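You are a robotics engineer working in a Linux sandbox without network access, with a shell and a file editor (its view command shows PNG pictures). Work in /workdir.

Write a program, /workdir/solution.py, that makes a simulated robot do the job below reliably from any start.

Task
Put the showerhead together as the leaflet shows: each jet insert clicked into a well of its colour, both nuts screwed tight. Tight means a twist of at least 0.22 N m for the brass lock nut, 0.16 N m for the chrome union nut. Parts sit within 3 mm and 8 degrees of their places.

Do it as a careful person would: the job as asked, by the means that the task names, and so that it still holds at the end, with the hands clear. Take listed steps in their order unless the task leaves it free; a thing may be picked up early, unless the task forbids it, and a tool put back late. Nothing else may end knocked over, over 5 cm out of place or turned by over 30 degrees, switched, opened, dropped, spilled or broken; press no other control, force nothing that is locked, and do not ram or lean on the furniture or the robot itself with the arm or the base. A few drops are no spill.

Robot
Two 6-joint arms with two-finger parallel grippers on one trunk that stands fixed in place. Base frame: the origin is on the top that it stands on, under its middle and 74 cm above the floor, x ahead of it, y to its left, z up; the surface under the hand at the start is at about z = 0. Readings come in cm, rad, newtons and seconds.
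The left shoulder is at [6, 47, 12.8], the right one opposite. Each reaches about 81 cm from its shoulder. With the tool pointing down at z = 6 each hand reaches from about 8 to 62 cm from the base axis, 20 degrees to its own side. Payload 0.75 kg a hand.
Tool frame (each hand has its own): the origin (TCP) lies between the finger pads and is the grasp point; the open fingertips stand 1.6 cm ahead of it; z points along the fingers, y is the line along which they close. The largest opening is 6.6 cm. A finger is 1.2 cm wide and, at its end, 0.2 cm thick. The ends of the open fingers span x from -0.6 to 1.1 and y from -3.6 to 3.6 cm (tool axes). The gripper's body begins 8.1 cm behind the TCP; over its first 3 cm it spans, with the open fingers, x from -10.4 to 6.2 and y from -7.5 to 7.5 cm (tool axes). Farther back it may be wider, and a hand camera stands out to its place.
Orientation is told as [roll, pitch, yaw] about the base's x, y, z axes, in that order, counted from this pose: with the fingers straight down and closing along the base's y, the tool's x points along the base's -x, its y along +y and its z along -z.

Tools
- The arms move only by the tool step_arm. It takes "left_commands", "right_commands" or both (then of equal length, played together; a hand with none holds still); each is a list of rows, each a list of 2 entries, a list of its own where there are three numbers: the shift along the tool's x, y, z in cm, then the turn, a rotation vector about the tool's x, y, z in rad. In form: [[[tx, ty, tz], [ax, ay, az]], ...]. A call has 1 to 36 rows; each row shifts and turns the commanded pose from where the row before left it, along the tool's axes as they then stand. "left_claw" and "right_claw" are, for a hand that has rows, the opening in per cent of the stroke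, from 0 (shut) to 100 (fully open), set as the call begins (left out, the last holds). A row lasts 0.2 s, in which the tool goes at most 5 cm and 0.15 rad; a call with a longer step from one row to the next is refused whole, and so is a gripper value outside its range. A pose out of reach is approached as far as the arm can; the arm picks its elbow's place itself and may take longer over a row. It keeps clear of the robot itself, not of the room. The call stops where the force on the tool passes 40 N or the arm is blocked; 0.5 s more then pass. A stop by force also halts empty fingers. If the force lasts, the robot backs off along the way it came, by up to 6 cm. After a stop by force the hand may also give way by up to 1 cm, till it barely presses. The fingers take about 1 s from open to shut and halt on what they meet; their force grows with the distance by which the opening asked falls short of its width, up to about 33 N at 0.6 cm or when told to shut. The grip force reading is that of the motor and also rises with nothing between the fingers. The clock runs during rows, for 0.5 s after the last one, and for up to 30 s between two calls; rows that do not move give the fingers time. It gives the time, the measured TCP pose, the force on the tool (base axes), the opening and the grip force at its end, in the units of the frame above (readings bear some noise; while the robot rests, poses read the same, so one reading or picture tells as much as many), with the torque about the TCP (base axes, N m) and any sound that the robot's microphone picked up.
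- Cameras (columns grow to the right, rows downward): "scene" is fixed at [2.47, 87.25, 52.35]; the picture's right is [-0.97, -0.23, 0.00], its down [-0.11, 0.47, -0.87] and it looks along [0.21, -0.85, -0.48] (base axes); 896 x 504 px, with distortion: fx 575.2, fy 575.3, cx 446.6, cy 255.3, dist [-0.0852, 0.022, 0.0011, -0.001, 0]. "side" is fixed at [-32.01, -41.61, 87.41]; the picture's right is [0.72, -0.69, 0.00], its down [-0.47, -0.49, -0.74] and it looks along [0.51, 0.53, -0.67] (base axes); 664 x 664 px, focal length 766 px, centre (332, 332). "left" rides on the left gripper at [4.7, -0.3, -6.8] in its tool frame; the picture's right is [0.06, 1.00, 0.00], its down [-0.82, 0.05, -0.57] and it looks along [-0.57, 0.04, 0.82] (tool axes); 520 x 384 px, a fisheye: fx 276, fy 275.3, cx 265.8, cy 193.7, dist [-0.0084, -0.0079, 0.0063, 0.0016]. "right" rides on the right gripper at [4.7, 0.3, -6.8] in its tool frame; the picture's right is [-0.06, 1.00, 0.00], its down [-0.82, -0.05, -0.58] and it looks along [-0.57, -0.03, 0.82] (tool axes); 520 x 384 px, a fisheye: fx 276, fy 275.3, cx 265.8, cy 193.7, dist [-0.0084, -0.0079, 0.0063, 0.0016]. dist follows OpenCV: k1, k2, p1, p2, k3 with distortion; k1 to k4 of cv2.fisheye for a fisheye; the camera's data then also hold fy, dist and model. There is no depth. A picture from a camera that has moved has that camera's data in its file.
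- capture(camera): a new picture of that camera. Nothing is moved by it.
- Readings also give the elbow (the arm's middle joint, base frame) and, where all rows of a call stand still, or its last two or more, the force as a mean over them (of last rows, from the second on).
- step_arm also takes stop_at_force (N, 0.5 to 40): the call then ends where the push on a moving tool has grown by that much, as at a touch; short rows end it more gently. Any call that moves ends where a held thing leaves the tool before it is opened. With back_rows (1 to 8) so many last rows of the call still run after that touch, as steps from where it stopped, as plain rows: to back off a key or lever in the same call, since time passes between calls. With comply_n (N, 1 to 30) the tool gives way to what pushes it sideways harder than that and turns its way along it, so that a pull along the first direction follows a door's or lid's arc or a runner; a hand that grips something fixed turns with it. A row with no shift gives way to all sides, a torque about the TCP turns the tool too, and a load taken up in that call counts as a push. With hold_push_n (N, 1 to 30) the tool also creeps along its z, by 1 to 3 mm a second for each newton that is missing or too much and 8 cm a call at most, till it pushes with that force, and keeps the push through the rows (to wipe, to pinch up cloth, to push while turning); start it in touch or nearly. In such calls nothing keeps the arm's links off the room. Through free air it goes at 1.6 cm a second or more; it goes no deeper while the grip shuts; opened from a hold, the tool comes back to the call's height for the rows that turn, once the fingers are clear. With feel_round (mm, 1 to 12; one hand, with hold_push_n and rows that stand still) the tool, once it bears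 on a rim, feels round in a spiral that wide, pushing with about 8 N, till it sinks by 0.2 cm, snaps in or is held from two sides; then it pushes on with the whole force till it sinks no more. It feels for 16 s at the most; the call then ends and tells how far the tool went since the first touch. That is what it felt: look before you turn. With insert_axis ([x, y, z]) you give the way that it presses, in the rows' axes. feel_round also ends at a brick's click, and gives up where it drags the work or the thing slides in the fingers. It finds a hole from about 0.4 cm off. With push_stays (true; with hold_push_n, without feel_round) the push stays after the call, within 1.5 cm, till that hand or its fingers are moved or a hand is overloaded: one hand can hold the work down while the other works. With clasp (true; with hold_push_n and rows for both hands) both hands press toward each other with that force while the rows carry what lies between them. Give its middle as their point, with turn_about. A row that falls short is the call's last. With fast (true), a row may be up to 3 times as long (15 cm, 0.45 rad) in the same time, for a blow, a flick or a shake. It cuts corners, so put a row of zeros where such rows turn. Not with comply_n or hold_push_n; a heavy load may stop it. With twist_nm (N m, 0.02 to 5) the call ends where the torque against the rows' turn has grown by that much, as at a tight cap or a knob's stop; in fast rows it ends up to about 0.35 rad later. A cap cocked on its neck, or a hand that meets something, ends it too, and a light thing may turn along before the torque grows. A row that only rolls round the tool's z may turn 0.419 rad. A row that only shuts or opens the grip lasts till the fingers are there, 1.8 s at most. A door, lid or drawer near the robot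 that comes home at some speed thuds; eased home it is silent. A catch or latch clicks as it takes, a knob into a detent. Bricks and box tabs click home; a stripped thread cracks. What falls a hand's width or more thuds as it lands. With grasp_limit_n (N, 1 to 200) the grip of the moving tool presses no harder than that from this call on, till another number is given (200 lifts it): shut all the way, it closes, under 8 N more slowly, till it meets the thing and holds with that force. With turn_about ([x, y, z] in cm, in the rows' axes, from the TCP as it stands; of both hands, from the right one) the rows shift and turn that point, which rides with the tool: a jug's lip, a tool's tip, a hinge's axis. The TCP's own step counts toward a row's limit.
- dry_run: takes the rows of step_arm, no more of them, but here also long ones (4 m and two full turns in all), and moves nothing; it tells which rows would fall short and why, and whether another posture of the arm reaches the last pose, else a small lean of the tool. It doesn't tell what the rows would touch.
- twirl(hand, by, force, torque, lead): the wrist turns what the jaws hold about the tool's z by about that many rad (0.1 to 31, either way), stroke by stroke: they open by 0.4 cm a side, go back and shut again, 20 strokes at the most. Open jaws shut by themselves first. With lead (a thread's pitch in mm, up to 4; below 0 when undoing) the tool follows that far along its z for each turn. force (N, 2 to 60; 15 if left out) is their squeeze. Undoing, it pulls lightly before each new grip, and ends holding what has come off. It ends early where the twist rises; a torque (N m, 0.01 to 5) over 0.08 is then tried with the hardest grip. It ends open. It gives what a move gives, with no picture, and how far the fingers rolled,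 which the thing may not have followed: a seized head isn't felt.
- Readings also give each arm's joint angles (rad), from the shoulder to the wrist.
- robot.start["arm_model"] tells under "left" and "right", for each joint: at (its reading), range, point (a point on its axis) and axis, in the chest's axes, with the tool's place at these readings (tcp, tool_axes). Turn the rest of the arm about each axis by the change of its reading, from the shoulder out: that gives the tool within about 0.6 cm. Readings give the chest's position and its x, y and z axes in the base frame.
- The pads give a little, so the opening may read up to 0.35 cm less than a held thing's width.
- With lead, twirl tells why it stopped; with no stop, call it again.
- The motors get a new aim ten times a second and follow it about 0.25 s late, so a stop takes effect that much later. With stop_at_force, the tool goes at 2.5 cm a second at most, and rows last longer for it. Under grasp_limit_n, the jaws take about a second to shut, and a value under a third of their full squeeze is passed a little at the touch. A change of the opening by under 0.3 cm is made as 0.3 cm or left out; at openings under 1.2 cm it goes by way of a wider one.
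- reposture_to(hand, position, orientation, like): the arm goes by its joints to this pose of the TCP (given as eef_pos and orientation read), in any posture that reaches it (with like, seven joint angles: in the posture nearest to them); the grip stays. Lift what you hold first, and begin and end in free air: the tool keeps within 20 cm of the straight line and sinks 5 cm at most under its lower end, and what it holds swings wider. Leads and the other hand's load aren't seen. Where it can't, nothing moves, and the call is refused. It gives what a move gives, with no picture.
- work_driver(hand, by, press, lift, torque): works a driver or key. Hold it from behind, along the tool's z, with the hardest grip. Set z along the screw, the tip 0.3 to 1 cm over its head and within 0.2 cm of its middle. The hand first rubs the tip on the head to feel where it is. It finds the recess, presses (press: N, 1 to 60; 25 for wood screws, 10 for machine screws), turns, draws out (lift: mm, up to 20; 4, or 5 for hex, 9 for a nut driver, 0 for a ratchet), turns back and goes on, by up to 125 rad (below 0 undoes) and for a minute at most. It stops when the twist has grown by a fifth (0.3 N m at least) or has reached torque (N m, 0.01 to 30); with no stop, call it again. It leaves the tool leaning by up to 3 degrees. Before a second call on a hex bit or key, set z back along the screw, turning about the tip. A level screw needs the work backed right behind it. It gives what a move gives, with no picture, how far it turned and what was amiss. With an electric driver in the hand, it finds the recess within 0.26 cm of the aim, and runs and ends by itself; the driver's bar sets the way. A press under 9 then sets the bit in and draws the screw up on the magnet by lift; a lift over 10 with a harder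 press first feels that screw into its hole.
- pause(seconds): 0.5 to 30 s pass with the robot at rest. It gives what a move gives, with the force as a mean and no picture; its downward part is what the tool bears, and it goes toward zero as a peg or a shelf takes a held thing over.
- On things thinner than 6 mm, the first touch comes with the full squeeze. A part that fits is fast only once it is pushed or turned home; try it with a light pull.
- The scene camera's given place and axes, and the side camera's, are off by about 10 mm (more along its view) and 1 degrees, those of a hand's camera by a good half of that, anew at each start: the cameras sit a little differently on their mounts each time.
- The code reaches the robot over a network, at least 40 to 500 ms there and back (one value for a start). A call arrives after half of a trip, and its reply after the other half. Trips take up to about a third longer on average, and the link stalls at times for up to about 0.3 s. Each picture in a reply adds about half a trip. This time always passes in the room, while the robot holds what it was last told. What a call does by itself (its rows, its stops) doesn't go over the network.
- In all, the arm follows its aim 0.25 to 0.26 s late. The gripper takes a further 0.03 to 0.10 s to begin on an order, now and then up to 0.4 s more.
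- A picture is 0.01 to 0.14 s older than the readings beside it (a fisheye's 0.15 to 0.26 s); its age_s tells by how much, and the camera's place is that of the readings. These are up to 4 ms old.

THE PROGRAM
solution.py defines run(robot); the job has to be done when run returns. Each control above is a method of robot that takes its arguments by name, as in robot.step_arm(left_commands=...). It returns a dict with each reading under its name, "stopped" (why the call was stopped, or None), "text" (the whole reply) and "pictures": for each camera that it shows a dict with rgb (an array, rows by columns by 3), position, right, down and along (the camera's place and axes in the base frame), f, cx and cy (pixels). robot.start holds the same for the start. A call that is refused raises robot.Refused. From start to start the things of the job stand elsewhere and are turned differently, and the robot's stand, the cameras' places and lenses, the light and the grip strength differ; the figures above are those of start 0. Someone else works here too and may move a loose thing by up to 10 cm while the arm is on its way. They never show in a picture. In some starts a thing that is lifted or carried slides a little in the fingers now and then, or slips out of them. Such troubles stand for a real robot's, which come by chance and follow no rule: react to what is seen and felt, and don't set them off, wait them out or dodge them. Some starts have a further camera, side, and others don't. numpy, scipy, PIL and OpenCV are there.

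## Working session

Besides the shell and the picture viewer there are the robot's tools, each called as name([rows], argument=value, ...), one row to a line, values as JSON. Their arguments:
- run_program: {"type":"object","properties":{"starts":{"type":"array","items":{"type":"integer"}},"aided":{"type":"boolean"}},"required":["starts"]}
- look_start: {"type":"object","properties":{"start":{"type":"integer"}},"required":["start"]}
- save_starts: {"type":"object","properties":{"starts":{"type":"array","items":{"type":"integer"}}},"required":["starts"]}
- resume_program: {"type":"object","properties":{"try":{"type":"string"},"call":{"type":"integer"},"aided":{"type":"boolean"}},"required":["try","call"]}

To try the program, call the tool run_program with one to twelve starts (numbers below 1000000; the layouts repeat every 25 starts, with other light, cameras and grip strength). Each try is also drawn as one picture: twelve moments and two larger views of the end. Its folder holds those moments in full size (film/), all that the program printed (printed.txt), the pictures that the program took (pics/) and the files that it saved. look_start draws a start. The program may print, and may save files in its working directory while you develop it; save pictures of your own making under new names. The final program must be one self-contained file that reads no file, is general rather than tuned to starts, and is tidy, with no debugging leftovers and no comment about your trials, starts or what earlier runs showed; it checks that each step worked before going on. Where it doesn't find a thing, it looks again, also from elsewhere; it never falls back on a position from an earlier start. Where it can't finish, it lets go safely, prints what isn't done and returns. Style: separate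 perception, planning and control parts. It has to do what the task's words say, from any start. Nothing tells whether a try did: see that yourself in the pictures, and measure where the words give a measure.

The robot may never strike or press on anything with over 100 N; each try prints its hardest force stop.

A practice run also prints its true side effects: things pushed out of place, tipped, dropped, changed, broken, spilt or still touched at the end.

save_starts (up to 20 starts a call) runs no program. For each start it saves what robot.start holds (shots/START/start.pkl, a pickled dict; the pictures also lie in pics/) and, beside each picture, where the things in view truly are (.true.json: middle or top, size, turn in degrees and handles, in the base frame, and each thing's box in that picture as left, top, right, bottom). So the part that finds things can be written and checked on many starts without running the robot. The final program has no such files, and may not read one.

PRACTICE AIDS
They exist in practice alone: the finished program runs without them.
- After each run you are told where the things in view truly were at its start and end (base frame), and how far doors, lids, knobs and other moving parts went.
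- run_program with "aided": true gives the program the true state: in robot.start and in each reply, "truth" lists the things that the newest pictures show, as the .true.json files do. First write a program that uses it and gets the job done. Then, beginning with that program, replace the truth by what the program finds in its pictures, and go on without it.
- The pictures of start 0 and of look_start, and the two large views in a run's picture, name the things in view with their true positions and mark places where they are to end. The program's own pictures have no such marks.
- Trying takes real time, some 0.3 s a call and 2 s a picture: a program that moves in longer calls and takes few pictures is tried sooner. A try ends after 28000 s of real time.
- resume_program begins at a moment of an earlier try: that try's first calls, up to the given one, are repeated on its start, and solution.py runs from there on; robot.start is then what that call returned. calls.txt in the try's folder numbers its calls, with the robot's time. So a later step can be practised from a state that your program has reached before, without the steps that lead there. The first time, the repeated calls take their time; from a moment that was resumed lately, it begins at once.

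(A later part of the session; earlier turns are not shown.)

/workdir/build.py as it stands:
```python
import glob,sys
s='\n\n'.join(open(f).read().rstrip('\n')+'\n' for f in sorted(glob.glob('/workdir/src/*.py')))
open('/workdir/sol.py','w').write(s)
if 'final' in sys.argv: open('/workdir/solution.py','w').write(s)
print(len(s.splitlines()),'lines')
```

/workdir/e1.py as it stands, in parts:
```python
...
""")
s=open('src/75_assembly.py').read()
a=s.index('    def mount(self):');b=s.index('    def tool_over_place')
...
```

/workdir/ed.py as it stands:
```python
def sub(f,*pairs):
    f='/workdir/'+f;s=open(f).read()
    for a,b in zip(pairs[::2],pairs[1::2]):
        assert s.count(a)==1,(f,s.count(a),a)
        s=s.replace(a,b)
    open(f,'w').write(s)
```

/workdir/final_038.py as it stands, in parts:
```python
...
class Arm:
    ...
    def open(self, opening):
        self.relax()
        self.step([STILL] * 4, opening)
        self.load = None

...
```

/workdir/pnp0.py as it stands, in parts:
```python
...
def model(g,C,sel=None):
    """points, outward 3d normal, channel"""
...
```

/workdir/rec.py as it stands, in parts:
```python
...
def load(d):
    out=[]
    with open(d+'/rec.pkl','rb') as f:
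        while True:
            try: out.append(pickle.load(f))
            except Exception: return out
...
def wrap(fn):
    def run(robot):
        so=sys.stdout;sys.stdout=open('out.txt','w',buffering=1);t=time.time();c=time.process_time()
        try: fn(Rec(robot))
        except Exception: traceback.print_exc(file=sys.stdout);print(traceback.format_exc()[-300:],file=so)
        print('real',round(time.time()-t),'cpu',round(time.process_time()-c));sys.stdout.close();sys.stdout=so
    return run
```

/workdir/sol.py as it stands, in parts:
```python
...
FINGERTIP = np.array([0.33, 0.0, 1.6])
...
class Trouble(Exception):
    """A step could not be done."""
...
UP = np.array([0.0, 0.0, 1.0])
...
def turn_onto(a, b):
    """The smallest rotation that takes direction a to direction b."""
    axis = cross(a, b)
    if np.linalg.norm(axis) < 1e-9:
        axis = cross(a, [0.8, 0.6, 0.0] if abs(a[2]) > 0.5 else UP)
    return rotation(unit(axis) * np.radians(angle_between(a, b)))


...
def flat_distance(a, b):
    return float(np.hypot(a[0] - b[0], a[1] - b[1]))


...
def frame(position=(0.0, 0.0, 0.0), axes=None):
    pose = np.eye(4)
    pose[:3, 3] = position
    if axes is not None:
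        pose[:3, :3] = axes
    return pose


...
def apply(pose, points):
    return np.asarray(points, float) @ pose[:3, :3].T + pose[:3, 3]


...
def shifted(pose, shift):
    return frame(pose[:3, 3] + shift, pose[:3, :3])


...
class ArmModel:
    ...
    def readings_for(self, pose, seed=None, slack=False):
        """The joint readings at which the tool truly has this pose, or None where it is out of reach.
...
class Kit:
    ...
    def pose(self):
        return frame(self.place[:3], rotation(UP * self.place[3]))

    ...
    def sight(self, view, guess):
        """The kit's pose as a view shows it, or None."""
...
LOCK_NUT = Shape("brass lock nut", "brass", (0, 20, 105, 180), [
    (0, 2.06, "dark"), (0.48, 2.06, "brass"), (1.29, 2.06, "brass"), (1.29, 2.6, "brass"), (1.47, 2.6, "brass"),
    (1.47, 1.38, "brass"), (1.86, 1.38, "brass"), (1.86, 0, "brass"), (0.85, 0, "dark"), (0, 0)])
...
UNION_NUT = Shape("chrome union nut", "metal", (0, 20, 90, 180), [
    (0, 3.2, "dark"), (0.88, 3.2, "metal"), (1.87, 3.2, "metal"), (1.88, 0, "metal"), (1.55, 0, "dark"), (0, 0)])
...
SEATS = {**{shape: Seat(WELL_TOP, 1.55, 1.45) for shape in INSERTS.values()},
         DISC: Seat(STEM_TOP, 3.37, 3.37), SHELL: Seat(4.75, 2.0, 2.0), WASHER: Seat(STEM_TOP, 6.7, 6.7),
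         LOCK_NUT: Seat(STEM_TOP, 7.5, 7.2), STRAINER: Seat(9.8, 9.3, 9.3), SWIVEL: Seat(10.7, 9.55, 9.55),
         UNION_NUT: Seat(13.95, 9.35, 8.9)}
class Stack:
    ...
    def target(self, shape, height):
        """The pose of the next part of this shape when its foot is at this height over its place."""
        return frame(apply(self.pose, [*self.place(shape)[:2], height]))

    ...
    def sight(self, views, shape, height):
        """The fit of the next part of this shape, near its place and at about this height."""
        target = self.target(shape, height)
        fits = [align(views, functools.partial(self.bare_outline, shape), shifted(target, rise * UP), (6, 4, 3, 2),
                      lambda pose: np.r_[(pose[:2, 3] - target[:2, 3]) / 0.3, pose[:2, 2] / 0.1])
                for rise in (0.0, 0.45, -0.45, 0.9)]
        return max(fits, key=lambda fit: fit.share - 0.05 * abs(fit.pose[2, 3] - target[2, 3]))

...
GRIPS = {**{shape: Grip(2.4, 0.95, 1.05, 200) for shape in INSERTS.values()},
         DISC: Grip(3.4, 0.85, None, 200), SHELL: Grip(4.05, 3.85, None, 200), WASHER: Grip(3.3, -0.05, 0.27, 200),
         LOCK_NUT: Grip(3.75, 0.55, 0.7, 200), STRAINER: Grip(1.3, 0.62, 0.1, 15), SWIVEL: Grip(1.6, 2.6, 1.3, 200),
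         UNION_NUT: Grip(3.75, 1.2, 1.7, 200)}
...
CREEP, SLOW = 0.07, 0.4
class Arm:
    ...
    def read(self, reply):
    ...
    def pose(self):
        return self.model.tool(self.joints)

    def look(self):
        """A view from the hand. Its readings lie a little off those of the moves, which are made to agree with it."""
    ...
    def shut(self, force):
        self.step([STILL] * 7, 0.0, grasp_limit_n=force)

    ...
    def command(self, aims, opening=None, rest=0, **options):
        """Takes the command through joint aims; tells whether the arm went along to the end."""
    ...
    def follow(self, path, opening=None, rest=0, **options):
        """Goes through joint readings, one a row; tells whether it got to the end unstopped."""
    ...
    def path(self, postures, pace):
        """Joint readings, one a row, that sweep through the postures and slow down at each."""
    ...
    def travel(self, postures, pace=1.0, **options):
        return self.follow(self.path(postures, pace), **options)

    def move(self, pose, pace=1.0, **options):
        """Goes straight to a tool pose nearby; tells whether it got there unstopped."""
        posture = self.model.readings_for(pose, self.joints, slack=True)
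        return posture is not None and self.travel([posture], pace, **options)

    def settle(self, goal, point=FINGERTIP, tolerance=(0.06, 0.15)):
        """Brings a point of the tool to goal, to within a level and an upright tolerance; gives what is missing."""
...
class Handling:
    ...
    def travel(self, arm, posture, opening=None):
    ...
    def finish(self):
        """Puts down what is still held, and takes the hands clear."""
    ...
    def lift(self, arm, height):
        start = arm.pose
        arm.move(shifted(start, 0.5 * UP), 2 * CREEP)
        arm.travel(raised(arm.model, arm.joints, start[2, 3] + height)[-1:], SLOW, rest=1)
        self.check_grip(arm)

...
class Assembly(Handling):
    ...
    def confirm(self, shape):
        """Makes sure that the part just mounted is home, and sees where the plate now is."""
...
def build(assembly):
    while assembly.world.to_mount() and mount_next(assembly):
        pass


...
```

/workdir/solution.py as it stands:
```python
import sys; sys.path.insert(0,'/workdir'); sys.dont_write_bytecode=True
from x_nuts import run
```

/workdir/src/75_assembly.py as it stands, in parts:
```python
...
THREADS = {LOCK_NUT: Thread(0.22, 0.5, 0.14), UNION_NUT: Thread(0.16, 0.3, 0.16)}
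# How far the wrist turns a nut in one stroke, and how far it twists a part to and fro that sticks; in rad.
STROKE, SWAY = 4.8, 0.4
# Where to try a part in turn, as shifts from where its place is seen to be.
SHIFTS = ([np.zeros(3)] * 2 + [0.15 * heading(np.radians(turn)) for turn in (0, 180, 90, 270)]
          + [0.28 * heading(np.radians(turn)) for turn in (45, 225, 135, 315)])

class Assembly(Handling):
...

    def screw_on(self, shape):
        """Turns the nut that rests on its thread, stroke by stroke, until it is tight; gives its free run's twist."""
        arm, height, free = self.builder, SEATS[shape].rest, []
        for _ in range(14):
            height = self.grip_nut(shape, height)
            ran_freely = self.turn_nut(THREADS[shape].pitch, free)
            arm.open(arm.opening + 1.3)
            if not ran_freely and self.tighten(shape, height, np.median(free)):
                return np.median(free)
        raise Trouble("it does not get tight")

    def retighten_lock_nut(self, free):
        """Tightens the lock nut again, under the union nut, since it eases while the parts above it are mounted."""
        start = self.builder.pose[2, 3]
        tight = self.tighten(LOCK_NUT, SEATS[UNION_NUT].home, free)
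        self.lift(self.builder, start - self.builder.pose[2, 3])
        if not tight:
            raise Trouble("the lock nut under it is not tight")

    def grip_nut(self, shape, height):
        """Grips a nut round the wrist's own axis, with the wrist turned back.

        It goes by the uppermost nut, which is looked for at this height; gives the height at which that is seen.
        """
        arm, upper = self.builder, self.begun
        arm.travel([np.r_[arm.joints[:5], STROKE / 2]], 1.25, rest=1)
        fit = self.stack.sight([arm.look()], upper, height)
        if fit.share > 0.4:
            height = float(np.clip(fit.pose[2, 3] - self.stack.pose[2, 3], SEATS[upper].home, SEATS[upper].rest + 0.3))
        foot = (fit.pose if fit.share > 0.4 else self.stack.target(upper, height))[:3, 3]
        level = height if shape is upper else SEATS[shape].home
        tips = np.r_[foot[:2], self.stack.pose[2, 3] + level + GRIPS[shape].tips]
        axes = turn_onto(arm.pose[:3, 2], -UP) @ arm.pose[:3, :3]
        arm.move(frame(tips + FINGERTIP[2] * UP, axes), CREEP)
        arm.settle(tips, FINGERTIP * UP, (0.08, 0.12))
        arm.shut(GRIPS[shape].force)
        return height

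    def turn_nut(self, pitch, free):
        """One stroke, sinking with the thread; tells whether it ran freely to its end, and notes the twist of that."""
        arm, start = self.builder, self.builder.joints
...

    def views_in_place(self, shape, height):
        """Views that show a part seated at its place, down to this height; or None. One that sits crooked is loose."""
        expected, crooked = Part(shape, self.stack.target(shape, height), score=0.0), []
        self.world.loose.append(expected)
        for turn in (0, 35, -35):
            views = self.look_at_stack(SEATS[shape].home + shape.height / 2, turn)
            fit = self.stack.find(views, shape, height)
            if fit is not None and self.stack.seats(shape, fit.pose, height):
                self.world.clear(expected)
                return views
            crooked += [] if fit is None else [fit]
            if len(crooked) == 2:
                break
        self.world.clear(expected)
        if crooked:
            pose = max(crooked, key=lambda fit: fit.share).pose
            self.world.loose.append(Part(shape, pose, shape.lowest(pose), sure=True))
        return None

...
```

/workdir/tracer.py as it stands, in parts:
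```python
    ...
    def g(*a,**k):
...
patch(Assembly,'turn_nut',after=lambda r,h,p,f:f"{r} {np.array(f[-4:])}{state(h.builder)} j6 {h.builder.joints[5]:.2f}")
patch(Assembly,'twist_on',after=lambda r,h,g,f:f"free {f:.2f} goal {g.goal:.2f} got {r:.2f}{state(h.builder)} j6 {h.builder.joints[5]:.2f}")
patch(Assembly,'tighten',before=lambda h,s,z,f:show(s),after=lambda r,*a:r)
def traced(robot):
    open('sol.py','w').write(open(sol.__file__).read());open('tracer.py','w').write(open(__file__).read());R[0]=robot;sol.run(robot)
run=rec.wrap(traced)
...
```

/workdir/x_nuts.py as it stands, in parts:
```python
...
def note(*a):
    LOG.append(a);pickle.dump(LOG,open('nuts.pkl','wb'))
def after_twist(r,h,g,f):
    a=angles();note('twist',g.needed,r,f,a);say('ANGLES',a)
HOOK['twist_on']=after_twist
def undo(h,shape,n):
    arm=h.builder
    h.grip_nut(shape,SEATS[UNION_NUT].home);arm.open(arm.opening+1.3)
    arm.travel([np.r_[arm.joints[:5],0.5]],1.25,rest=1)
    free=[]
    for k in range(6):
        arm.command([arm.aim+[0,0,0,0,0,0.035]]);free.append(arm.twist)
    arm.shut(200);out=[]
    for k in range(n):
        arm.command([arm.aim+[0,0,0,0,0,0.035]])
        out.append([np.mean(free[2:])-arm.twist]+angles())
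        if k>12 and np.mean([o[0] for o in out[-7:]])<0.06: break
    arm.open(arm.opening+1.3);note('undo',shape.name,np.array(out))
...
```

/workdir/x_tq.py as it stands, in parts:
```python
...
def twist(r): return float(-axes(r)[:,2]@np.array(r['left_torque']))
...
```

```bash
cd /workdir && cp final_038.py solution.py && cat > t_nuts.py <<'E'
import pickle,sys,glob,numpy as np
w=lambda a:(a+180)%360-180
for d in sorted(glob.glob('/workdir/runs/%s_*'%sys.argv[1])):
    try: L=pickle.load(open(d+'/nuts.pkl','rb'))
    except Exception: print(d,'none'); continue
    end=[l[1] for l in L if l[0]=='end']
    if not end: print(d,'no end'); continue
    u0,l0,p0=end[0]
    if np.isnan(p0): p0=-92
    rl=lambda l,p:w(l-(-91 if np.isnan(p) else p)-(l0-p0)); ru=lambda u,l:w(u-l-(u0-l0))
    print(d[-3:],'twists:',' '.join(('L%.2f@%+.0f'%(l[2],rl(*l[4][1:])) if l[1]>0.2 else 'U%.2f@%+.0f(L%+.0f)'%(l[2],ru(*l[4][:2]),rl(*l[4][1:]))) for l in L if l[0]=='twist'))
    for l in L:
        if l[0]=='undo':
            A=l[2]; rel=np.array([ru(a[1],a[2]) if 'union' in l[1] else rl(a[2],a[3]) for a in A])
            bins=[(b,A[(rel>=b)&(rel<b+4),0]) for b in range(2,50,4)]
            print('    undo',l[1].split()[1],'peak %.2f'%A[:,0].max(),' '.join('%d:%.2f'%(b+2,np.median(t)) for b,t in bins if len(t)))
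E
python3 t_nuts.py 050
```

```text
/workdir/runs/050_start324 no end
325 twists: L0.52@+7 U0.33@+0(L+4) L0.51@+0
    undo union peak 0.32 4:0.30 8:0.31 12:0.23 16:0.18 20:0.15 24:0.10 28:0.04 32:0.05 36:0.02
    undo lock peak 0.38 4:0.17 8:0.10
326 twists: L0.45@+10 L0.00@+10 L0.00@+10 U0.32@-2(L+6) L0.42@+3 L0.44@+0 L0.40@+0
    undo union peak 0.33 4:0.32 8:0.26 12:0.22 16:0.17 20:0.11 24:0.03 28:0.02 32:0.03
    undo lock peak 0.39 4:0.22 8:0.21
327 twists: L0.51@+6 U0.33@+0(L+5) L0.50@+0
    undo union peak 0.32 4:0.29 8:0.26 12:0.22 16:0.18 20:0.09 24:0.08 28:0.03 32:0.04
    undo lock peak 0.43 4:0.23 8:0.33 12:0.25 16:0.20 20:0.12 24:0.09 28:0.05 32:0.03 36:0.01
328 twists: L0.55@+7 U0.30@+0(L+6) L0.52@+0
    undo union peak 0.34 4:0.32 8:0.29 12:0.25 16:0.22 20:0.19 24:0.11 28:0.07 32:0.06 36:0.06 40:0.07
    undo lock peak 0.37 4:0.33 8:0.34 12:0.22 16:0.20 20:0.12 24:0.10 28:0.08 32:0.06 36:0.04 40:0.02
329 twists: L0.56@+6 U0.35@+0(L+4) L0.50@+0
    undo union peak 0.34 4:0.32 8:0.30 12:0.23 16:0.24 20:0.16 24:0.10 28:0.03 32:0.04 36:0.02
    undo lock peak 0.46 4:0.33 8:0.31 12:0.25 16:0.17 20:0.12 24:0.07 28:0.03 32:0.01
330 twists: L0.51@+9 U0.35@+0(L+3) L0.51@+0
    undo union peak 0.34 4:0.30 8:0.31 12:0.24 16:0.21 20:0.14 24:0.12 28:0.03 32:0.05 36:0.03
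    undo lock peak 0.46 4:0.37 8:0.34 12:0.26 16:0.16 20:0.13 24:0.12 28:0.10 32:0.06 36:0.09 40:0.08 44:0.07 48:0.06
331 twists: L0.54@+8 U0.31@+0(L+5) L0.49@+1
    undo union peak 0.33 4:0.31 8:0.30 12:0.23 16:0.16 20:0.16 24:0.11 28:0.08 32:0.05 36:0.06 40:0.06
    undo lock peak 0.39 4:0.19 8:0.35 12:0.23 16:0.18 20:0.14 24:0.12 28:0.08 32:0.05 36:0.02
```

```bash
cd /workdir
n=$(grep -n "put_on brass lock nut" runs/050_start324/out.txt | head -1 | cut -d: -f1); tail -n +$n runs/050_start324/out.txt | grep -E "twist_on|tighten|TROUBLE|ANGLES|put_on|Not |nut:|measure" | cut -c1-170 | head -40; echo; n=$(grep -n "tighten brass lock nut" runs/050_start326/out.txt | head -1 | cut -d: -f1); tail -n +$n runs/050_start326/out.txt | head -22 | cut -c1-190
```

```text
[514 t1026]  put_on brass lock nut P[34.52 10.81  7.6 ]
[577 t1187]  step -> stopped in row 12 (left hand): the torque grew by the amount asked; the commanded pose is now the measured one tip[34.68 10.92  7.85] F[-0.9  3.8 -1.
[578 t1188]  tighten brass lock nut
[598 t1218]   twist_on -> free 0.04 goal 0.50 got 0.54 tip[34.23 10.44  7.97] F[ 0.9 -3.3  0.7] o3.61 j6 2.05
[599 t1218]   ANGLES [-104.0, 114.0, -92.0]
[601 t1222]  tighten -> True
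[608 t1222]  measure -> True [34.37 10.61  0.06] yaw0.9
[618 t1252]  put_on red strainer P[34.37 10.61  9.36]
[642 t1284]  measure -> True [34.41 10.65  0.1 ] yaw0.9
[653 t1316]  put_on brass swivel P[34.41 10.65  9.65]
[676 t1347]  measure -> True [34.4  10.63  0.12] yaw0.9
[687 t1382]  put_on chrome union nut P[34.4  10.63  9.47]
[767 t1582]  step -> stopped in row 3 (left hand): the torque grew by the amount asked; the commanded pose is now the measured one tip[34.33 10.11 10.42] F[0.1 0.5 0.2] o
[769 t1584]  tighten chrome union nut
[792 t1611]   twist_on -> free 0.04 goal 0.30 got 0.31 tip[34.15 10.22 10.34] F[ 0.8 -1.   0.1] o3.58 j6 1.90
[793 t1611]   ANGLES [161.0, 111.0, -92.0]
[795 t1614]  tighten -> True
[795 t1614]  tighten brass lock nut
[841 t1668]   twist_on -> free 0.04 goal 0.50 got 0.41 tip[34.16 10.49  8.31] F[ 2.6 -1.3 -2.3] o3.7 j6 1.17
[842 t1668]   ANGLES [157.0, 107.0, -92.0]
[887 t1719]   twist_on -> free 0.04 goal 0.50 got 0.44 tip[32.68  9.76  8.12] F[-10.2   8.   12. ] o2.52 j6 1.17
[888 t1719]   ANGLES [156.0, 106.0, -91.0]
[920 t1762]   step -> stopped in row 1 (left hand): the held thing left the tool; the commanded pose is now the measured one tip[32.22  9.12  8.19] F[-2.2  0.7 -0.3] o0.0
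[937 t1778]   twist_on -> free 0.04 goal 0.50 got 0.25 tip[31.65  9.09  8.17] F[-3.8  0.7  4.2] o0.0 j6 1.13
[938 t1778]   ANGLES [151.0, 101.0, -95.0]
[940 t1782]  tighten -> True
chrome union nut: it is not seen seated at its place
[964 t1782]   take TROUBLE it is not where it was
chrome union nut: it is not where it was
chrome union nut: it is not to be found
[1066 t1782]   take TROUBLE it is not where it was
chrome union nut: it is not where it was
chrome union nut: it is not to be found
[1179 t1782]   take TROUBLE it is not where it was
chrome union nut: it is not where it was
chrome union nut: it is not to be found
[1302 t2586]  put_on chrome union nut P[34.4  10.63  9.47]
[1308 t2586]   measure -> False [34.4  10.63  0.12] yaw0.9
[1340 t2666]  step -> stopped in row 3 (left hand): the torque grew by the amount asked; the commanded pose is now the measured one tip[34.32 10.25 10.67] F[-0.5  0.2 -0.
[1342 t2670]  tighten chrome union nut

[512 t1115]  tighten brass lock nut
[514 t1115]   sight -> <fit [34.04 10.04  7.19] t1.2 share0.65> err[-0.06  0.07 -0.01] T0
[518 t1131]   shut ->  tip[33.99  9.7   8.01] F[-1.11  1.87 -0.14] o3.67
[546 t1161]   step -> stopped in row 1 (left hand): the held thing left the tool; the commanded pose is now the measured one tip[32.05  8.88  8.23] F[0.3 0.8 0. ] o0.0
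[554 t1170]   twist_on -> free 0.05 goal 0.50 got 0.45 tip[31.97  8.96  8.25] F[-1.3  0.2  2.5] o0.0 j6 1.17
[555 t1170]   ANGLES [-178.0, 144.0, -89.0]
[559 t1170]   sight -> <fit [34.29  9.95  7.68] t6.5 share0.47> err[-0.11 -0.14  0.37] T1
[567 t1193]   settle -> [ 2.08  1.45 -0.11]
[568 t1196]   shut ->  tip[32.75  8.22  8.51] F[-1.75 -8.92  5.62] o0.0
[584 t1214]   twist_on -> free 0.05 goal 0.50 got 0.00 tip[32.48  8.55  8.32] F[-5.5 -4.9  4.8] o0.0 j6 1.76
[585 t1214]   ANGLES [-178.0, 144.0, -89.0]
[589 t1214]   sight -> <fit [34.25  9.97  8.04] t3.1 share0.39> err[-0.13 -0.33  0.74] T1
[597 t1235]   settle -> [ 1.4   1.16 -0.29]
[598 t1238]   shut ->  tip[33.23  8.49  8.66] F[  2.42 -11.8    9.46] o0.0
[614 t1255]   twist_on -> free 0.05 goal 0.50 got 0.00 tip[32.73  8.61  8.51] F[-1.  -8.8  5.6] o0.0 j6 1.77
[615 t1255]   ANGLES [-178.0, 144.0, -89.0]
[617 t1259]  tighten -> True
[624 t1259]  sight -> <fit [34.08 10.11  6.79] t2.3 share0.47> err[-0.22 -0.24 -0.41] T0
[624 t1259]  measure -> True [34.15 10.43  0.04] yaw0.1
[624 t1259]  take <red strainer [ 7.52 23.79  0.76] t0 h17 s0.96 d30 err[-0.18 -0.11  0.06] T0><grasp c0.0 L slant-0 tilt0 yaw-86>
[627 t1259]   inspect -> <red strainer [ 7.62 23.93  0.91] t0 h97 s0.97 d11 err[-0.08  0.03  0.21] T0>
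[631 t1290]   shut ->  tip[ 7.59 24.12  0.66] F[ 0.27 -0.84  1.87] o1.19
```

```bash
cd /workdir && cat > t_walk.py <<'E'
import sys,re,glob,rec,numpy as np
from scipy.spatial.transform import Rotation
def axes(r): return Rotation.from_euler('xyz',r['left_orientation']).as_matrix()@np.diag([-1,1,-1])
for d in sorted(glob.glob('/workdir/runs/'+sys.argv[1])):
    L=rec.load(d); T=open(d+'/out.txt').read().split('\n'); last=None; k=0
    for l in T:
        m=re.match(r'\[(\d+) ',l)
        if m and 'shut ->' in l: last=int(m[1])
        if m and 'twist_on ->' in l:
            k+=1
            if k>int(sys.argv[2]): break
            R=[L[i][2] for i in range(last,int(m[1])+1)]
            A=axes(R[0]); tip=lambda r:np.array(r['left_eef_pos'])+1.6*axes(r)[:,2]
            print(d[-3:],'goal',l.split('goal ')[1][:4],'grip',R[0]['left_finger_force'])
            S=R[1::2] if len(R)>20 else R[1:]
            print('   tq',' '.join('%d'%(-100*axes(r)[:,2]@np.array(r['left_torque'])) for r in R[1:]))
            if len(R)>16:
                print('   x ',' '.join('%d'%round(10*axes(r)[:,0]@(tip(r)-tip(R[0]))) for r in R[1:]))
                print('   w ',' '.join('%d'%round(100*(r['left_gripper_width']-3.5)) for r in R[1:]))
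E
timeout 280 python3 t_walk.py '050_start32[46]' 4 | cut -c1-170; timeout 280 python3 t_walk.py '050_start3[23][57891]' 3 | grep -v goal | cut -c1-150
```

```text
324 goal 0.50 grip 25.6
   tq 5 9 9 15 23 23 36 40 40 43 49 54 61
324 goal 0.30 grip 26.2
   tq 11 13 18 16 21 22 25 24 26 27 30 28 33 33 32 39
   x  0 0 0 0 0 0 0 0 0 0 0 0 0 0 0 0
   w  11 11 11 11 11 11 8 8 8 8 8 8 8 8 8 8
324 goal 0.50 grip 25.7
   tq 25 26 33 33 27 30 22 21 24 20 24 37 37 47 43 43 40 35 37 30 30 27 31 24 21 25 29 33 42 43 45 42 38 37 39 28
   x  0 -1 -1 -1 -1 -1 -1 -1 -1 -1 -1 -1 -2 -1 -2 -2 -3 -3 -3 -3 -4 -4 -4 -4 -4 -4 -4 -4 -4 -3 -3 -3 -3 -2 -2 -2
   w  20 20 22 22 22 22 22 20 20 17 17 17 17 17 17 17 20 20 22 22 22 22 20 20 20 17 17 17 17 17 17 17 20 20 20 20
324 goal 0.50 grip 26.4
   tq 34 46 49 42 38 14 17 25 25 39 46 39 43 4 24 30 22 21 33 -1 8 15 24 44 29 33 45 44 42 44 46 42 36 15 16 31
   x  0 0 1 2 2 3 4 4 5 5 6 6 7 7 6 7 8 8 9 10 10 11 11 12 12 13 13 13 13 13 14 14 14 15 15 15
   w  17 17 17 20 20 14 11 11 8 8 8 8 8 -8 -8 -11 -11 -17 -20 -31 -36 -39 -42 -45 -48 -53 -53 -56 -56 -59 -62 -64 -67 -87 -95 -98
326 goal 0.50 grip 26.3
   tq 3 17 6 9 16 25 26 35 33 43 45 52 47 48 47 40 29 8 10 19 21 30 34 33 3 2 7 5 0 2 4 1 0 0 2 0
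   x  0 1 1 2 1 2 1 1 1 1 1 1 1 1 2 3 3 4 4 5 5 6 6 7 9 15 16 20 20 19 19 19 19 19 19 19
   w  17 17 14 10 10 10 10 10 10 10 10 10 14 17 17 17 17 10 10 7 7 7 7 7 -39 -144 -154 -350 -350 -350 -350 -350 -350 -350 -350 -350
326 goal 0.50 grip 19.3
   tq -2 -2 -1 0 -4 -1 0 0 -2 0 -2 0 0 -3 1 1
   x  -1 0 0 -1 -1 -1 -1 -1 -1 -1 -1 -1 -1 -1 -1 -1
   w  -350 -350 -350 -350 -350 -350 -350 -350 -350 -350 -350 -350 -350 -350 -350 -350
326 goal 0.50 grip 19.4
   tq -6 -7 -2 0 4 1 3 4 0 2 5 1 2 5 4 4
   x  0 0 0 0 0 0 0 0 1 1 1 1 2 2 2 2
   w  -350 -350 -350 -350 -350 -350 -350 -350 -350 -350 -350 -350 -350 -350 -350 -350
326 goal 0.30 grip 26.7
   tq 7 10 18 18 20 24 22 23 27 31 29 31 31 34 38
   tq 14 28 29 28 23 23 14 16 0 10 21 26 36 41 43 49 52 60
   x  -1 -1 -1 0 0 0 -1 -1 -2 -1 -1 -1 -1 -1 -1 -1 0 0
   w  18 18 18 18 18 18 18 18 14 10 10 10 10 10 10 10 10 10
   tq 17 21 17 10 3 20 21 24 27 26 29 27 27 32 33 40
   x  0 0 -1 -1 -1 -1 -1 -1 -1 -1 -2 -2 -2 -2 -1 -2
   w  18 18 14 14 10 10 6 6 6 6 6 6 6 6 6 6
   tq 23 40 46 44 52 58
   tq 10 26 35 40 38 34 27 20 18 6 8 16 30 39 45 52 53 57
   x  0 0 0 0 0 0 0 0 0 0 0 0 0 0 0 0 0 0
   w  20 20 20 20 20 20 20 20 17 15 10 10 10 10 10 10 10 10
   tq 3 16 20 22 22 29 30 27 29 35 36
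   tq 29 48 51 49 57
   tq 16 20 26 25 34 38 41 48 57 60
   tq 17 15 17 24 25 22 27 22 24 27 29 30 29 30 31 37
   x  0 0 0 0 0 0 0 0 0 0 0 0 0 0 0 0
   w  8 8 8 8 8 8 8 8 8 8 8 8 8 8 8 8
   tq 17 22 17 3 12 27 41 37 48 51 60
   tq 18 25 30 40 43 41 34 29 24 17 12 14 18 32 41 49 51 55 66
   x  -1 -1 -1 -1 -1 -1 -1 -1 0 -1 -1 0 0 -1 -1 -1 -1 -1 -1
   w  20 20 20 20 20 20 20 20 20 17 13 11 10 8 8 8 10 10 10
   tq 21 16 22 20 30 31 27 30 32 26 36 42
   tq 17 28 40 46 53 56
   tq 17 22 24 11 8 -1 5 19 34 42 38 51 47 54 60
   tq 5 8 4 16 20 23 27 26 29 30 27 29 30 35
   tq 29 42 51 50 47 46 41 13 7 18 32 24 33 36 -7 7 18 -1 7 18 22 27 35 22 34 34 41 35 39 26 3 0 4 4 5 7
   x  0 0 0 0 1 2 3 4 4 4 4 5 6 6 7 7 7 8 9 9 10 11 11 12 12 12 13 13 14 15 25 29 29 29 29 29
   w  14 14 14 14 17 19 19 11 9 6 6 6 6 6 -15 -17 -17 -25 -30 -33 -38 -41 -43 -46 -48 -48 -51 -54 -56 -67 -350 -350 -350 -350 -350 -350
```

```bash
cd /workdir
python3 - <<'E'
import sys; sys.path.insert(0,'/workdir')
s=open('/workdir/src/75_assembly.py').read()
a=s.index('    def screw_on(self, shape):'); b=s.index('    def views_in_place(')
new='''    def screw_on(self, shape):
        """Turns the nut that rests on its thread, stroke by stroke, until it is tight; gives its free run's twist."""
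        height, free = SEATS[shape].rest, []
        for _ in range(14):
            height = self.grip_nut(shape, height, ON_WRIST_AXIS)
            ran_freely = self.turn_nut(THREADS[shape].pitch, free)
            self.release_nut(shape)
            if not ran_freely and self.tighten(shape, height, np.median(free)):
                return np.median(free)
        raise Trouble("it does not get tight")

    def retighten_lock_nut(self, free):
        """Tightens the lock nut again, under the union nut, since it eases while the parts above it are mounted."""
        start = self.builder.pose[2, 3]
        tight = self.tighten(LOCK_NUT, SEATS[UNION_NUT].home, free)
        self.lift(self.builder, start - self.builder.pose[2, 3])
        if not tight:
            raise Trouble("the lock nut under it is not tight")

    def grip_nut(self, shape, height, point):
        """Grips a nut with this point of the tool on its axis, and with the wrist turned back.

        It goes by the uppermost nut, which is looked for at this height; gives the height at which that is seen.
        """
        arm, upper = self.builder, self.begun
        arm.travel([np.r_[arm.joints[:5], STROKE / 2]], 1.25, rest=1)
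        fit = self.stack.sight([arm.look()], upper, height)
        if fit.share > 0.4:
            height = float(np.clip(fit.pose[2, 3] - self.stack.pose[2, 3], SEATS[upper].home, SEATS[upper].rest + 0.3))
        foot = (fit.pose if fit.share > 0.4 else self.stack.target(upper, height))[:3, 3]
        level = height if shape is upper else SEATS[shape].home - 0.2
        tips = np.r_[foot[:2], self.stack.pose[2, 3] + level + GRIPS[shape].tips]
        axes = turn_onto(arm.pose[:3, 2], -UP) @ arm.pose[:3, :3]
        arm.move(frame(tips - axes @ point, axes), CREEP)
        arm.settle(tips, point, (0.08, 0.12))
        arm.shut(GRIPS[shape].force)
        if not self.holds_nut(shape):
            self.release_nut(shape)
            self.lift(arm, 3.5)
            raise Trouble("the fingers missed it")
        return height

    def holds_nut(self, shape):
        return abs(self.builder.opening - GRIPS[shape].width) < 0.35

    def release_nut(self, shape):
        self.builder.open(GRIPS[shape].width + 1.2)

    def turn_nut(self, pitch, free):
        """One stroke, sinking with the thread; tells whether it ran freely to its end, and notes the twist of that."""
        arm, start = self.builder, self.builder.joints
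        end = arm.model.readings_for(shifted(arm.pose, -(0.04 + pitch * STROKE / (2 * np.pi)) * UP), start, slack=True)
        for quarter in np.array_split(np.linspace(start, end - [0, 0, 0, 0, 0, STROKE], 49)[1:], 4):
            if not arm.follow(quarter, twist_nm=0.1):
                free += [0.1] * (not free)
                return False
            free.append(arm.twist)
        return True

    def tighten(self, shape, height, free):
        """Twists a nut against its seat, with a new grip where the fingers slip; tells whether it got tight."""
        thread, most = THREADS[shape], 0.0
        for _ in range(3):
            height = self.grip_nut(shape, height, FINGERTIP)
            most = max(most, self.twist_on(shape, free))
            self.release_nut(shape)
            if not 0.65 * thread.needed < most < 0.9 * thread.goal:
                break
        return most > 1.25 * thread.needed

    def twist_on(self, shape, free):
        """Turns on in small steps until the twist beyond that of a free run reaches its goal; gives the most it did.

        Readings are noisy, so it goes by the mean of two in a row. It ends where the fingers wander off the nut.
        """
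        arm, thread, most, twists = self.builder, THREADS[shape], 0.0, [0.0]
        start = apply(arm.pose, FINGERTIP)
        for step in range(26):
            arm.command([arm.aim - [0, 0, 0, 0, 0, 0.035]])
            twists.append(arm.twist - free)
            most = max(most, np.mean(twists[-2:]))
            wanders = flat_distance(apply(arm.pose, FINGERTIP), start) > 0.45 or not self.holds_nut(shape)
            if most >= thread.goal or wanders or (step > 14 and most < 0.62 * thread.needed):
                break
        return most

'''
open('/workdir/src/75_assembly.py','w').write(s[:a]+new+s[b:])
from ed import sub
sub('src/75_assembly.py','''STROKE, SWAY = 4.8, 0.4
''','''STROKE, SWAY = 4.8, 0.4
# A nut is held here for long strokes. For a hard twist it is held in the middle of the fingertips instead.
ON_WRIST_AXIS = FINGERTIP * UP
''')
sub('tracer.py','goal {g.goal:.2f}','goal {THREADS[g].goal:.2f}')
sub('x_nuts.py',"note('twist',g.needed,","note('twist',THREADS[g].needed,","h.grip_nut(shape,SEATS[UNION_NUT].home);","h.grip_nut(shape,SEATS[UNION_NUT].home,FINGERTIP);")
E
python3 build.py; awk 'length>120{print FILENAME": "FNR}' src/*.py; grep -h "shut ->" runs/050_*/out.txt | grep -o "o3\.[0-9]*" | sort | uniq -c | tr '\n' ' '; cat snap.py snapio.py; grep -n "tighten brass" runs/050_start326/out.txt | head -1
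```

```text
2393 lines
      1 o3.12       2 o3.16       3 o3.17       1 o3.18       1 o3.19       1 o3.21       1 o3.22       1 o3.24       1 o3.26       1 o3.27       3 o3.28       1 o3.3       3 o3.56       1 o3.57      13 o3.58       6 o3.59      24 o3.6       9 o3.61       4 o3.62       5 o3.63      17 o3.64       4 o3.65       1 o3.66      23 o3.67      14 o3.68       6 o3.69      13 o3.7       1 o3.71       1 o3.72       1 o3.74       1 o3.98       2 o3.99 """dev: snap.py DIR N.. replays a run with its own code and pickles the Assembly as it is when call N+1 is asked for."""
import sys,os;d=sys.argv[1];NS=[int(n) for n in sys.argv[2:]]
sys.path.insert(0,'/workdir/runs/'+d)
import io,contextlib,tracer,sol,rec,snapio
A=[];init=sol.Assembly.__init__
def i(s,*a): init(s,*a);A.append(s)
sol.Assembly.__init__=i
get=rec.Replay.__getattr__
def g(s,name):
    f=get(s,name)
    def call(**kw):
        if s.n in NS: snapio.save(A[0],s,f'/workdir/snaps/{d}_{s.n}.pkl')
        return f(**kw)
    return call
rec.Replay.__getattr__=g
with contextlib.redirect_stdout(io.StringIO()) as o: tracer.replay(d,max(NS))
print(o.getvalue()[-300:])
"""dev: pickles the program's state, with shapes by name and the robot left out."""
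import pickle,sol
def shapes(): return {s.name:s for s in sol.PARTS_LIST}
def save(obj,robot,f):
    class P(pickle.Pickler):
        def persistent_id(s,o): return 'robot' if o is robot else o.name if isinstance(o,sol.Shape) else None
    with open(f,'wb') as h: P(h).dump(obj)
def load(robot,name):
    class U(pickle.Unpickler):
        def persistent_load(s,i): return robot if i=='robot' else shapes()[i]
    return U(open(f'/workdir/snaps/{name}.pkl','rb')).load()
164:[512 t1115]  tighten brass lock nut
```

```bash
cd /workdir && timeout 500 python3 snap.py 050_start326 512 | tail -2 | cut -c1-150; cat > x_nuts2.py <<'E'
import sys;sys.path.append('/workdir')
import x_nuts,tracer,rec,snapio,sol
from sol import *
def go(robot):
    tracer.R[0]=robot
    h=snapio.load(robot,'050_start326_512')
    print(h.tighten(LOCK_NUT,7.2,0.05));h.lift(h.builder,3.5);h.confirm(LOCK_NUT)
    build(h);h.finish()
run=rec.wrap(go)
E
cat > solution.py <<'E'
import sys; sys.path.insert(0,'/workdir'); sys.dont_write_bytecode=True
from x_nuts2 import run
E
timeout 60 python3 -c "import solution"; ls snaps | tail -3
```

```text
end

034_start226_408.pkl
050_start326_512.pkl
insp.pkl
```

resume_program(try="050_start326", call=512, aided=true)

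```text
start 326: the program ran to its end; ended at 2056 s after 562 calls; force stops 0; side effects: none; picture: runs/051_start326/film.png
truly, at the start (base frame, cm): spreader disc middle [38.6, 39.5, 1.8], turned -59.0 degrees; back shell middle [39.2, -11.5, 3.3], turned -90.0 degrees; rubber washer middle [41.5, 22.5, 2.1], turned -90.0 degrees; red strainer middle [7.7, 23.9, 0.7], turned -35.0 degrees; brass swivel middle [28.8, 46.7, 1.1], turned 8.0 degrees; orange jet insert middle [14.1, 2.9, 1.0], turned 118.0 degrees; green jet insert middle [28.0, -2.5, 1.9], turned -90.0 degrees; orange jet insert middle [18.4, -1.9, 1.4], turned -167.0 degrees; green jet insert middle [21.6, -19.2, 1.9], turned -70.0 degrees; orange jet insert middle [20.8, 14.4, 1.9], turned -24.0 degrees; green jet insert middle [20.7, 9.6, 1.9], turned 164.0 degrees; brass lock nut middle [26.3, 35.9, 2.2], turned 174.0 degrees; chrome union nut middle [23.4, 23.5, 2.5], turned -178.0 degrees; orange t-shirt middle [35.6, 61.8, 3.2], its own corners (two of the hem, then the upper outer ends) [[36.0, 53.9, 0.1], [35.2, 61.1, 0.1], [45.4, 66.7, 0.1], [27.9, 56.3, 0.1]], the middle of its top edge [37.9, 70.2, 0.5], 20% lying open; face plate middle [33.1, 10.0, 4.6], turned -90.0 degrees; blue work board middle [33.0, 10.0, 1.1], turned -90.0 degrees
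truly, at the end (base frame, cm): spreader disc middle [34.2, 10.2, 4.2], turned -96.0 degrees; back shell middle [34.2, 10.2, 4.4], turned -48.0 degrees; rubber washer middle [34.2, 10.2, 6.9], turned -137.0 degrees; red strainer middle [34.2, 10.3, 10.0], turned -8.0 degrees; brass swivel middle [34.2, 10.2, 11.8], turned -70.0 degrees; orange jet insert middle [29.9, 10.1, 2.4], turned -162.0 degrees; green jet insert middle [38.5, 10.3, 2.4], turned -22.0 degrees; orange jet insert middle [36.4, 6.6, 2.4], turned 146.0 degrees; green jet insert middle [32.1, 6.4, 2.4], turned -108.0 degrees; orange jet insert middle [36.2, 14.0, 2.4], turned -76.0 degrees; green jet insert middle [31.9, 13.9, 2.4], turned 174.0 degrees; brass lock nut middle [34.2, 10.2, 8.5], turned 145.0 degrees; chrome union nut middle [34.2, 10.2, 10.5], turned -148.0 degrees; face plate middle [33.1, 10.2, 4.6], turned -88.0 degrees; blue work board middle [33.0, 10.0, 1.1], turned -90.0 degrees; showerhead leaflet middle [60.8, 4.0, 13.3], turned -92.0 degrees
```

```bash
cd /workdir && cp final_038.py solution.py && python3 t_nuts.py 051 && timeout 200 python3 t_walk.py '051_*' 8 | cut -c1-150; grep -E "TROUBLE|Error|Trace" runs/051_*/out.txt | head
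```

```text
326 twists: L0.44@+11 L0.52@+8 U0.32@-1(L+6) L0.45@+3 L0.42@+3 L0.53@+0
    undo union peak 0.31 4:0.30 8:0.29 12:0.20 16:0.18 20:0.10 24:0.03 28:0.03 32:0.02
    undo lock peak 0.39 4:0.28 8:0.12
326 goal 0.50 grip 26.3
   tq 7 14 14 7 16 31 34 36 40 45 46 51 43 39 38 27
   x  0 0 0 -1 -1 -1 -1 -2 -2 -2 -2 -2 -3 -4 -4 -5
   w  17 17 17 14 10 10 10 10 10 10 10 10 14 17 17 17
326 goal 0.50 grip 25.7
   tq 28 28 31 19 17 11 3 18 27 42 51 53 60
326 goal 0.30 grip 25.8
   tq 11 1 17 19 21 22 22 23 24 29 33 30 33 32 40
326 goal 0.50 grip 26.0
   tq 25 44 36 30 27 29 23 17 15 3 19 30 35 42 47 51 45 39
   x  0 0 0 0 -1 -1 -1 -2 -2 -2 -2 -2 -2 -3 -3 -4 -4 -5
   w  17 17 21 21 21 21 21 17 17 14 10 10 10 10 10 10 14 14
326 goal 0.50 grip 25.5
   tq 33 47 46 42 38 31 9 14 20
326 goal 0.50 grip 26.0
   tq 22 49 45 41 31 37 29 22 17 11 6 4 26 32 43 52 62
   x  0 0 0 0 -1 -1 -1 -1 -1 0 -1 -1 -1 -1 -1 -1 -2
   w  14 14 17 17 21 21 21 21 21 17 17 14 10 10 10 10 10
```

```bash
cd /workdir && ls && cat solution.py | head -5 && md5sum solution.py final_038.py && ls src && grep -n "FINGERTIP\|def grip_nut\|def tighten\|def twist_on\|def release_nut\|def holds_nut\|def retighten" src/*.py
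```

```text
G.pkl
__pycache__
build.py
cal0.py
cal1.py
collect.py
dev.py
devsol.py
dryB.pkl
e1.py
e2.py
e3.py
ed.py
ex.py
ex2.py
final_038.py
geo.py
hv.py
inject.py
lg.sh
mont.py
pics
pnp0.py
prof.py
rec.py
runs
shots
show.py
snap.py
snapio.py
snaps
sol.py
solution.py
src
src_025
src_027
src_034
src_038
srv0.py
srv1.py
start0
t_a.py
t_bias.py
t_cal.py
t_calls.py
t_cast.py
t_cast2.py
t_cast3.py
t_cast4.py
t_close.py
t_cov.py
t_creep.py
t_creep2.py
t_data.py
t_det.py
t_det2.py
t_dry.py
t_f2.py
t_fing.py
t_held.py
t_insp.py
t_insp2.py
t_lens.py
t_light.py
t_moved.py
t_nuts.py
t_park.py
t_plan.py
t_plate.py
t_plate2.py
t_prof.py
t_route.py
t_settle.py
t_settle2.py
t_sight.py
t_sight2.py
t_srv.py
t_tight.py
t_walk.py
tracer.py
v
vw.py
x_cont.py
x_nuts.py
x_nuts2.py
x_torque.py
x_tq.py
x_w2.py
x_washer.py
"""Puts the showerhead together as its leaflet shows. Lengths are in cm, in the robot's base frame."""

import contextlib
import functools
import itertools
9645f23f6f83c5b83f92370f5aff0832  solution.py
9645f23f6f83c5b83f92370f5aff0832  final_038.py
00_head.py
10_geometry.py
20_pictures.py
30_kit.py
40_shapes.py
45_parts.py
47_stack.py
50_space.py
55_grasps.py
60_arm.py
70_handling.py
75_assembly.py
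80_job.py
src/00_head.py:22:FINGERTIP = np.array([0.33, 0.0, 1.6])
src/45_parts.py:110:        guess = shifted(frame(FINGERTIP, rotation([0.0, turn, 0.0])) @ frame(-FINGERTIP) @ hold, [x, 0.0, z])
src/55_grasps.py:27:        return frame([0.25, 0.0, FINGERTIP[2] + grip.tips], axes)
src/55_grasps.py:29:    return frame(FINGERTIP - 0.45 * UP - (grip.tips + 0.55 if by_cap else grip.side) * axes[:, 2], axes)
src/55_grasps.py:155:        hover = FINGERTIP[2] + 1.3 - min(0.6, apply(hold, self.shape.surface)[:, 2].min())
src/55_grasps.py:172:            tool = frame(middle - axes @ (FINGERTIP - 0.45 * UP), axes)
src/60_arm.py:132:        jacobian = self.model.jacobian(self.joints, apply(self.pose, FINGERTIP))[:3] / 100
src/60_arm.py:167:    def settle(self, goal, point=FINGERTIP, tolerance=(0.06, 0.15)):
src/70_handling.py:184:        return np.linalg.norm(arm.settle(apply(tool, FINGERTIP), FINGERTIP, (0.1, 0.15))) < 0.4
src/75_assembly.py:12:ON_WRIST_AXIS = FINGERTIP * UP
src/75_assembly.py:125:        tool = frame(top - tool_axes(yaw) @ FINGERTIP, tool_axes(yaw))
src/75_assembly.py:129:        arm.settle(top + 0.4 * UP, FINGERTIP, (0.12, 0.2))
src/75_assembly.py:152:    def retighten_lock_nut(self, free):
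src/75_assembly.py:160:    def grip_nut(self, shape, height, point):
src/75_assembly.py:183:    def holds_nut(self, shape):
src/75_assembly.py:186:    def release_nut(self, shape):
src/75_assembly.py:200:    def tighten(self, shape, height, free):
src/75_assembly.py:204:            height = self.grip_nut(shape, height, FINGERTIP)
src/75_assembly.py:211:    def twist_on(self, shape, free):
src/75_assembly.py:217:        start = apply(arm.pose, FINGERTIP)
src/75_assembly.py:222:            wanders = flat_distance(apply(arm.pose, FINGERTIP), start) > 0.45 or not self.holds_nut(shape)
```

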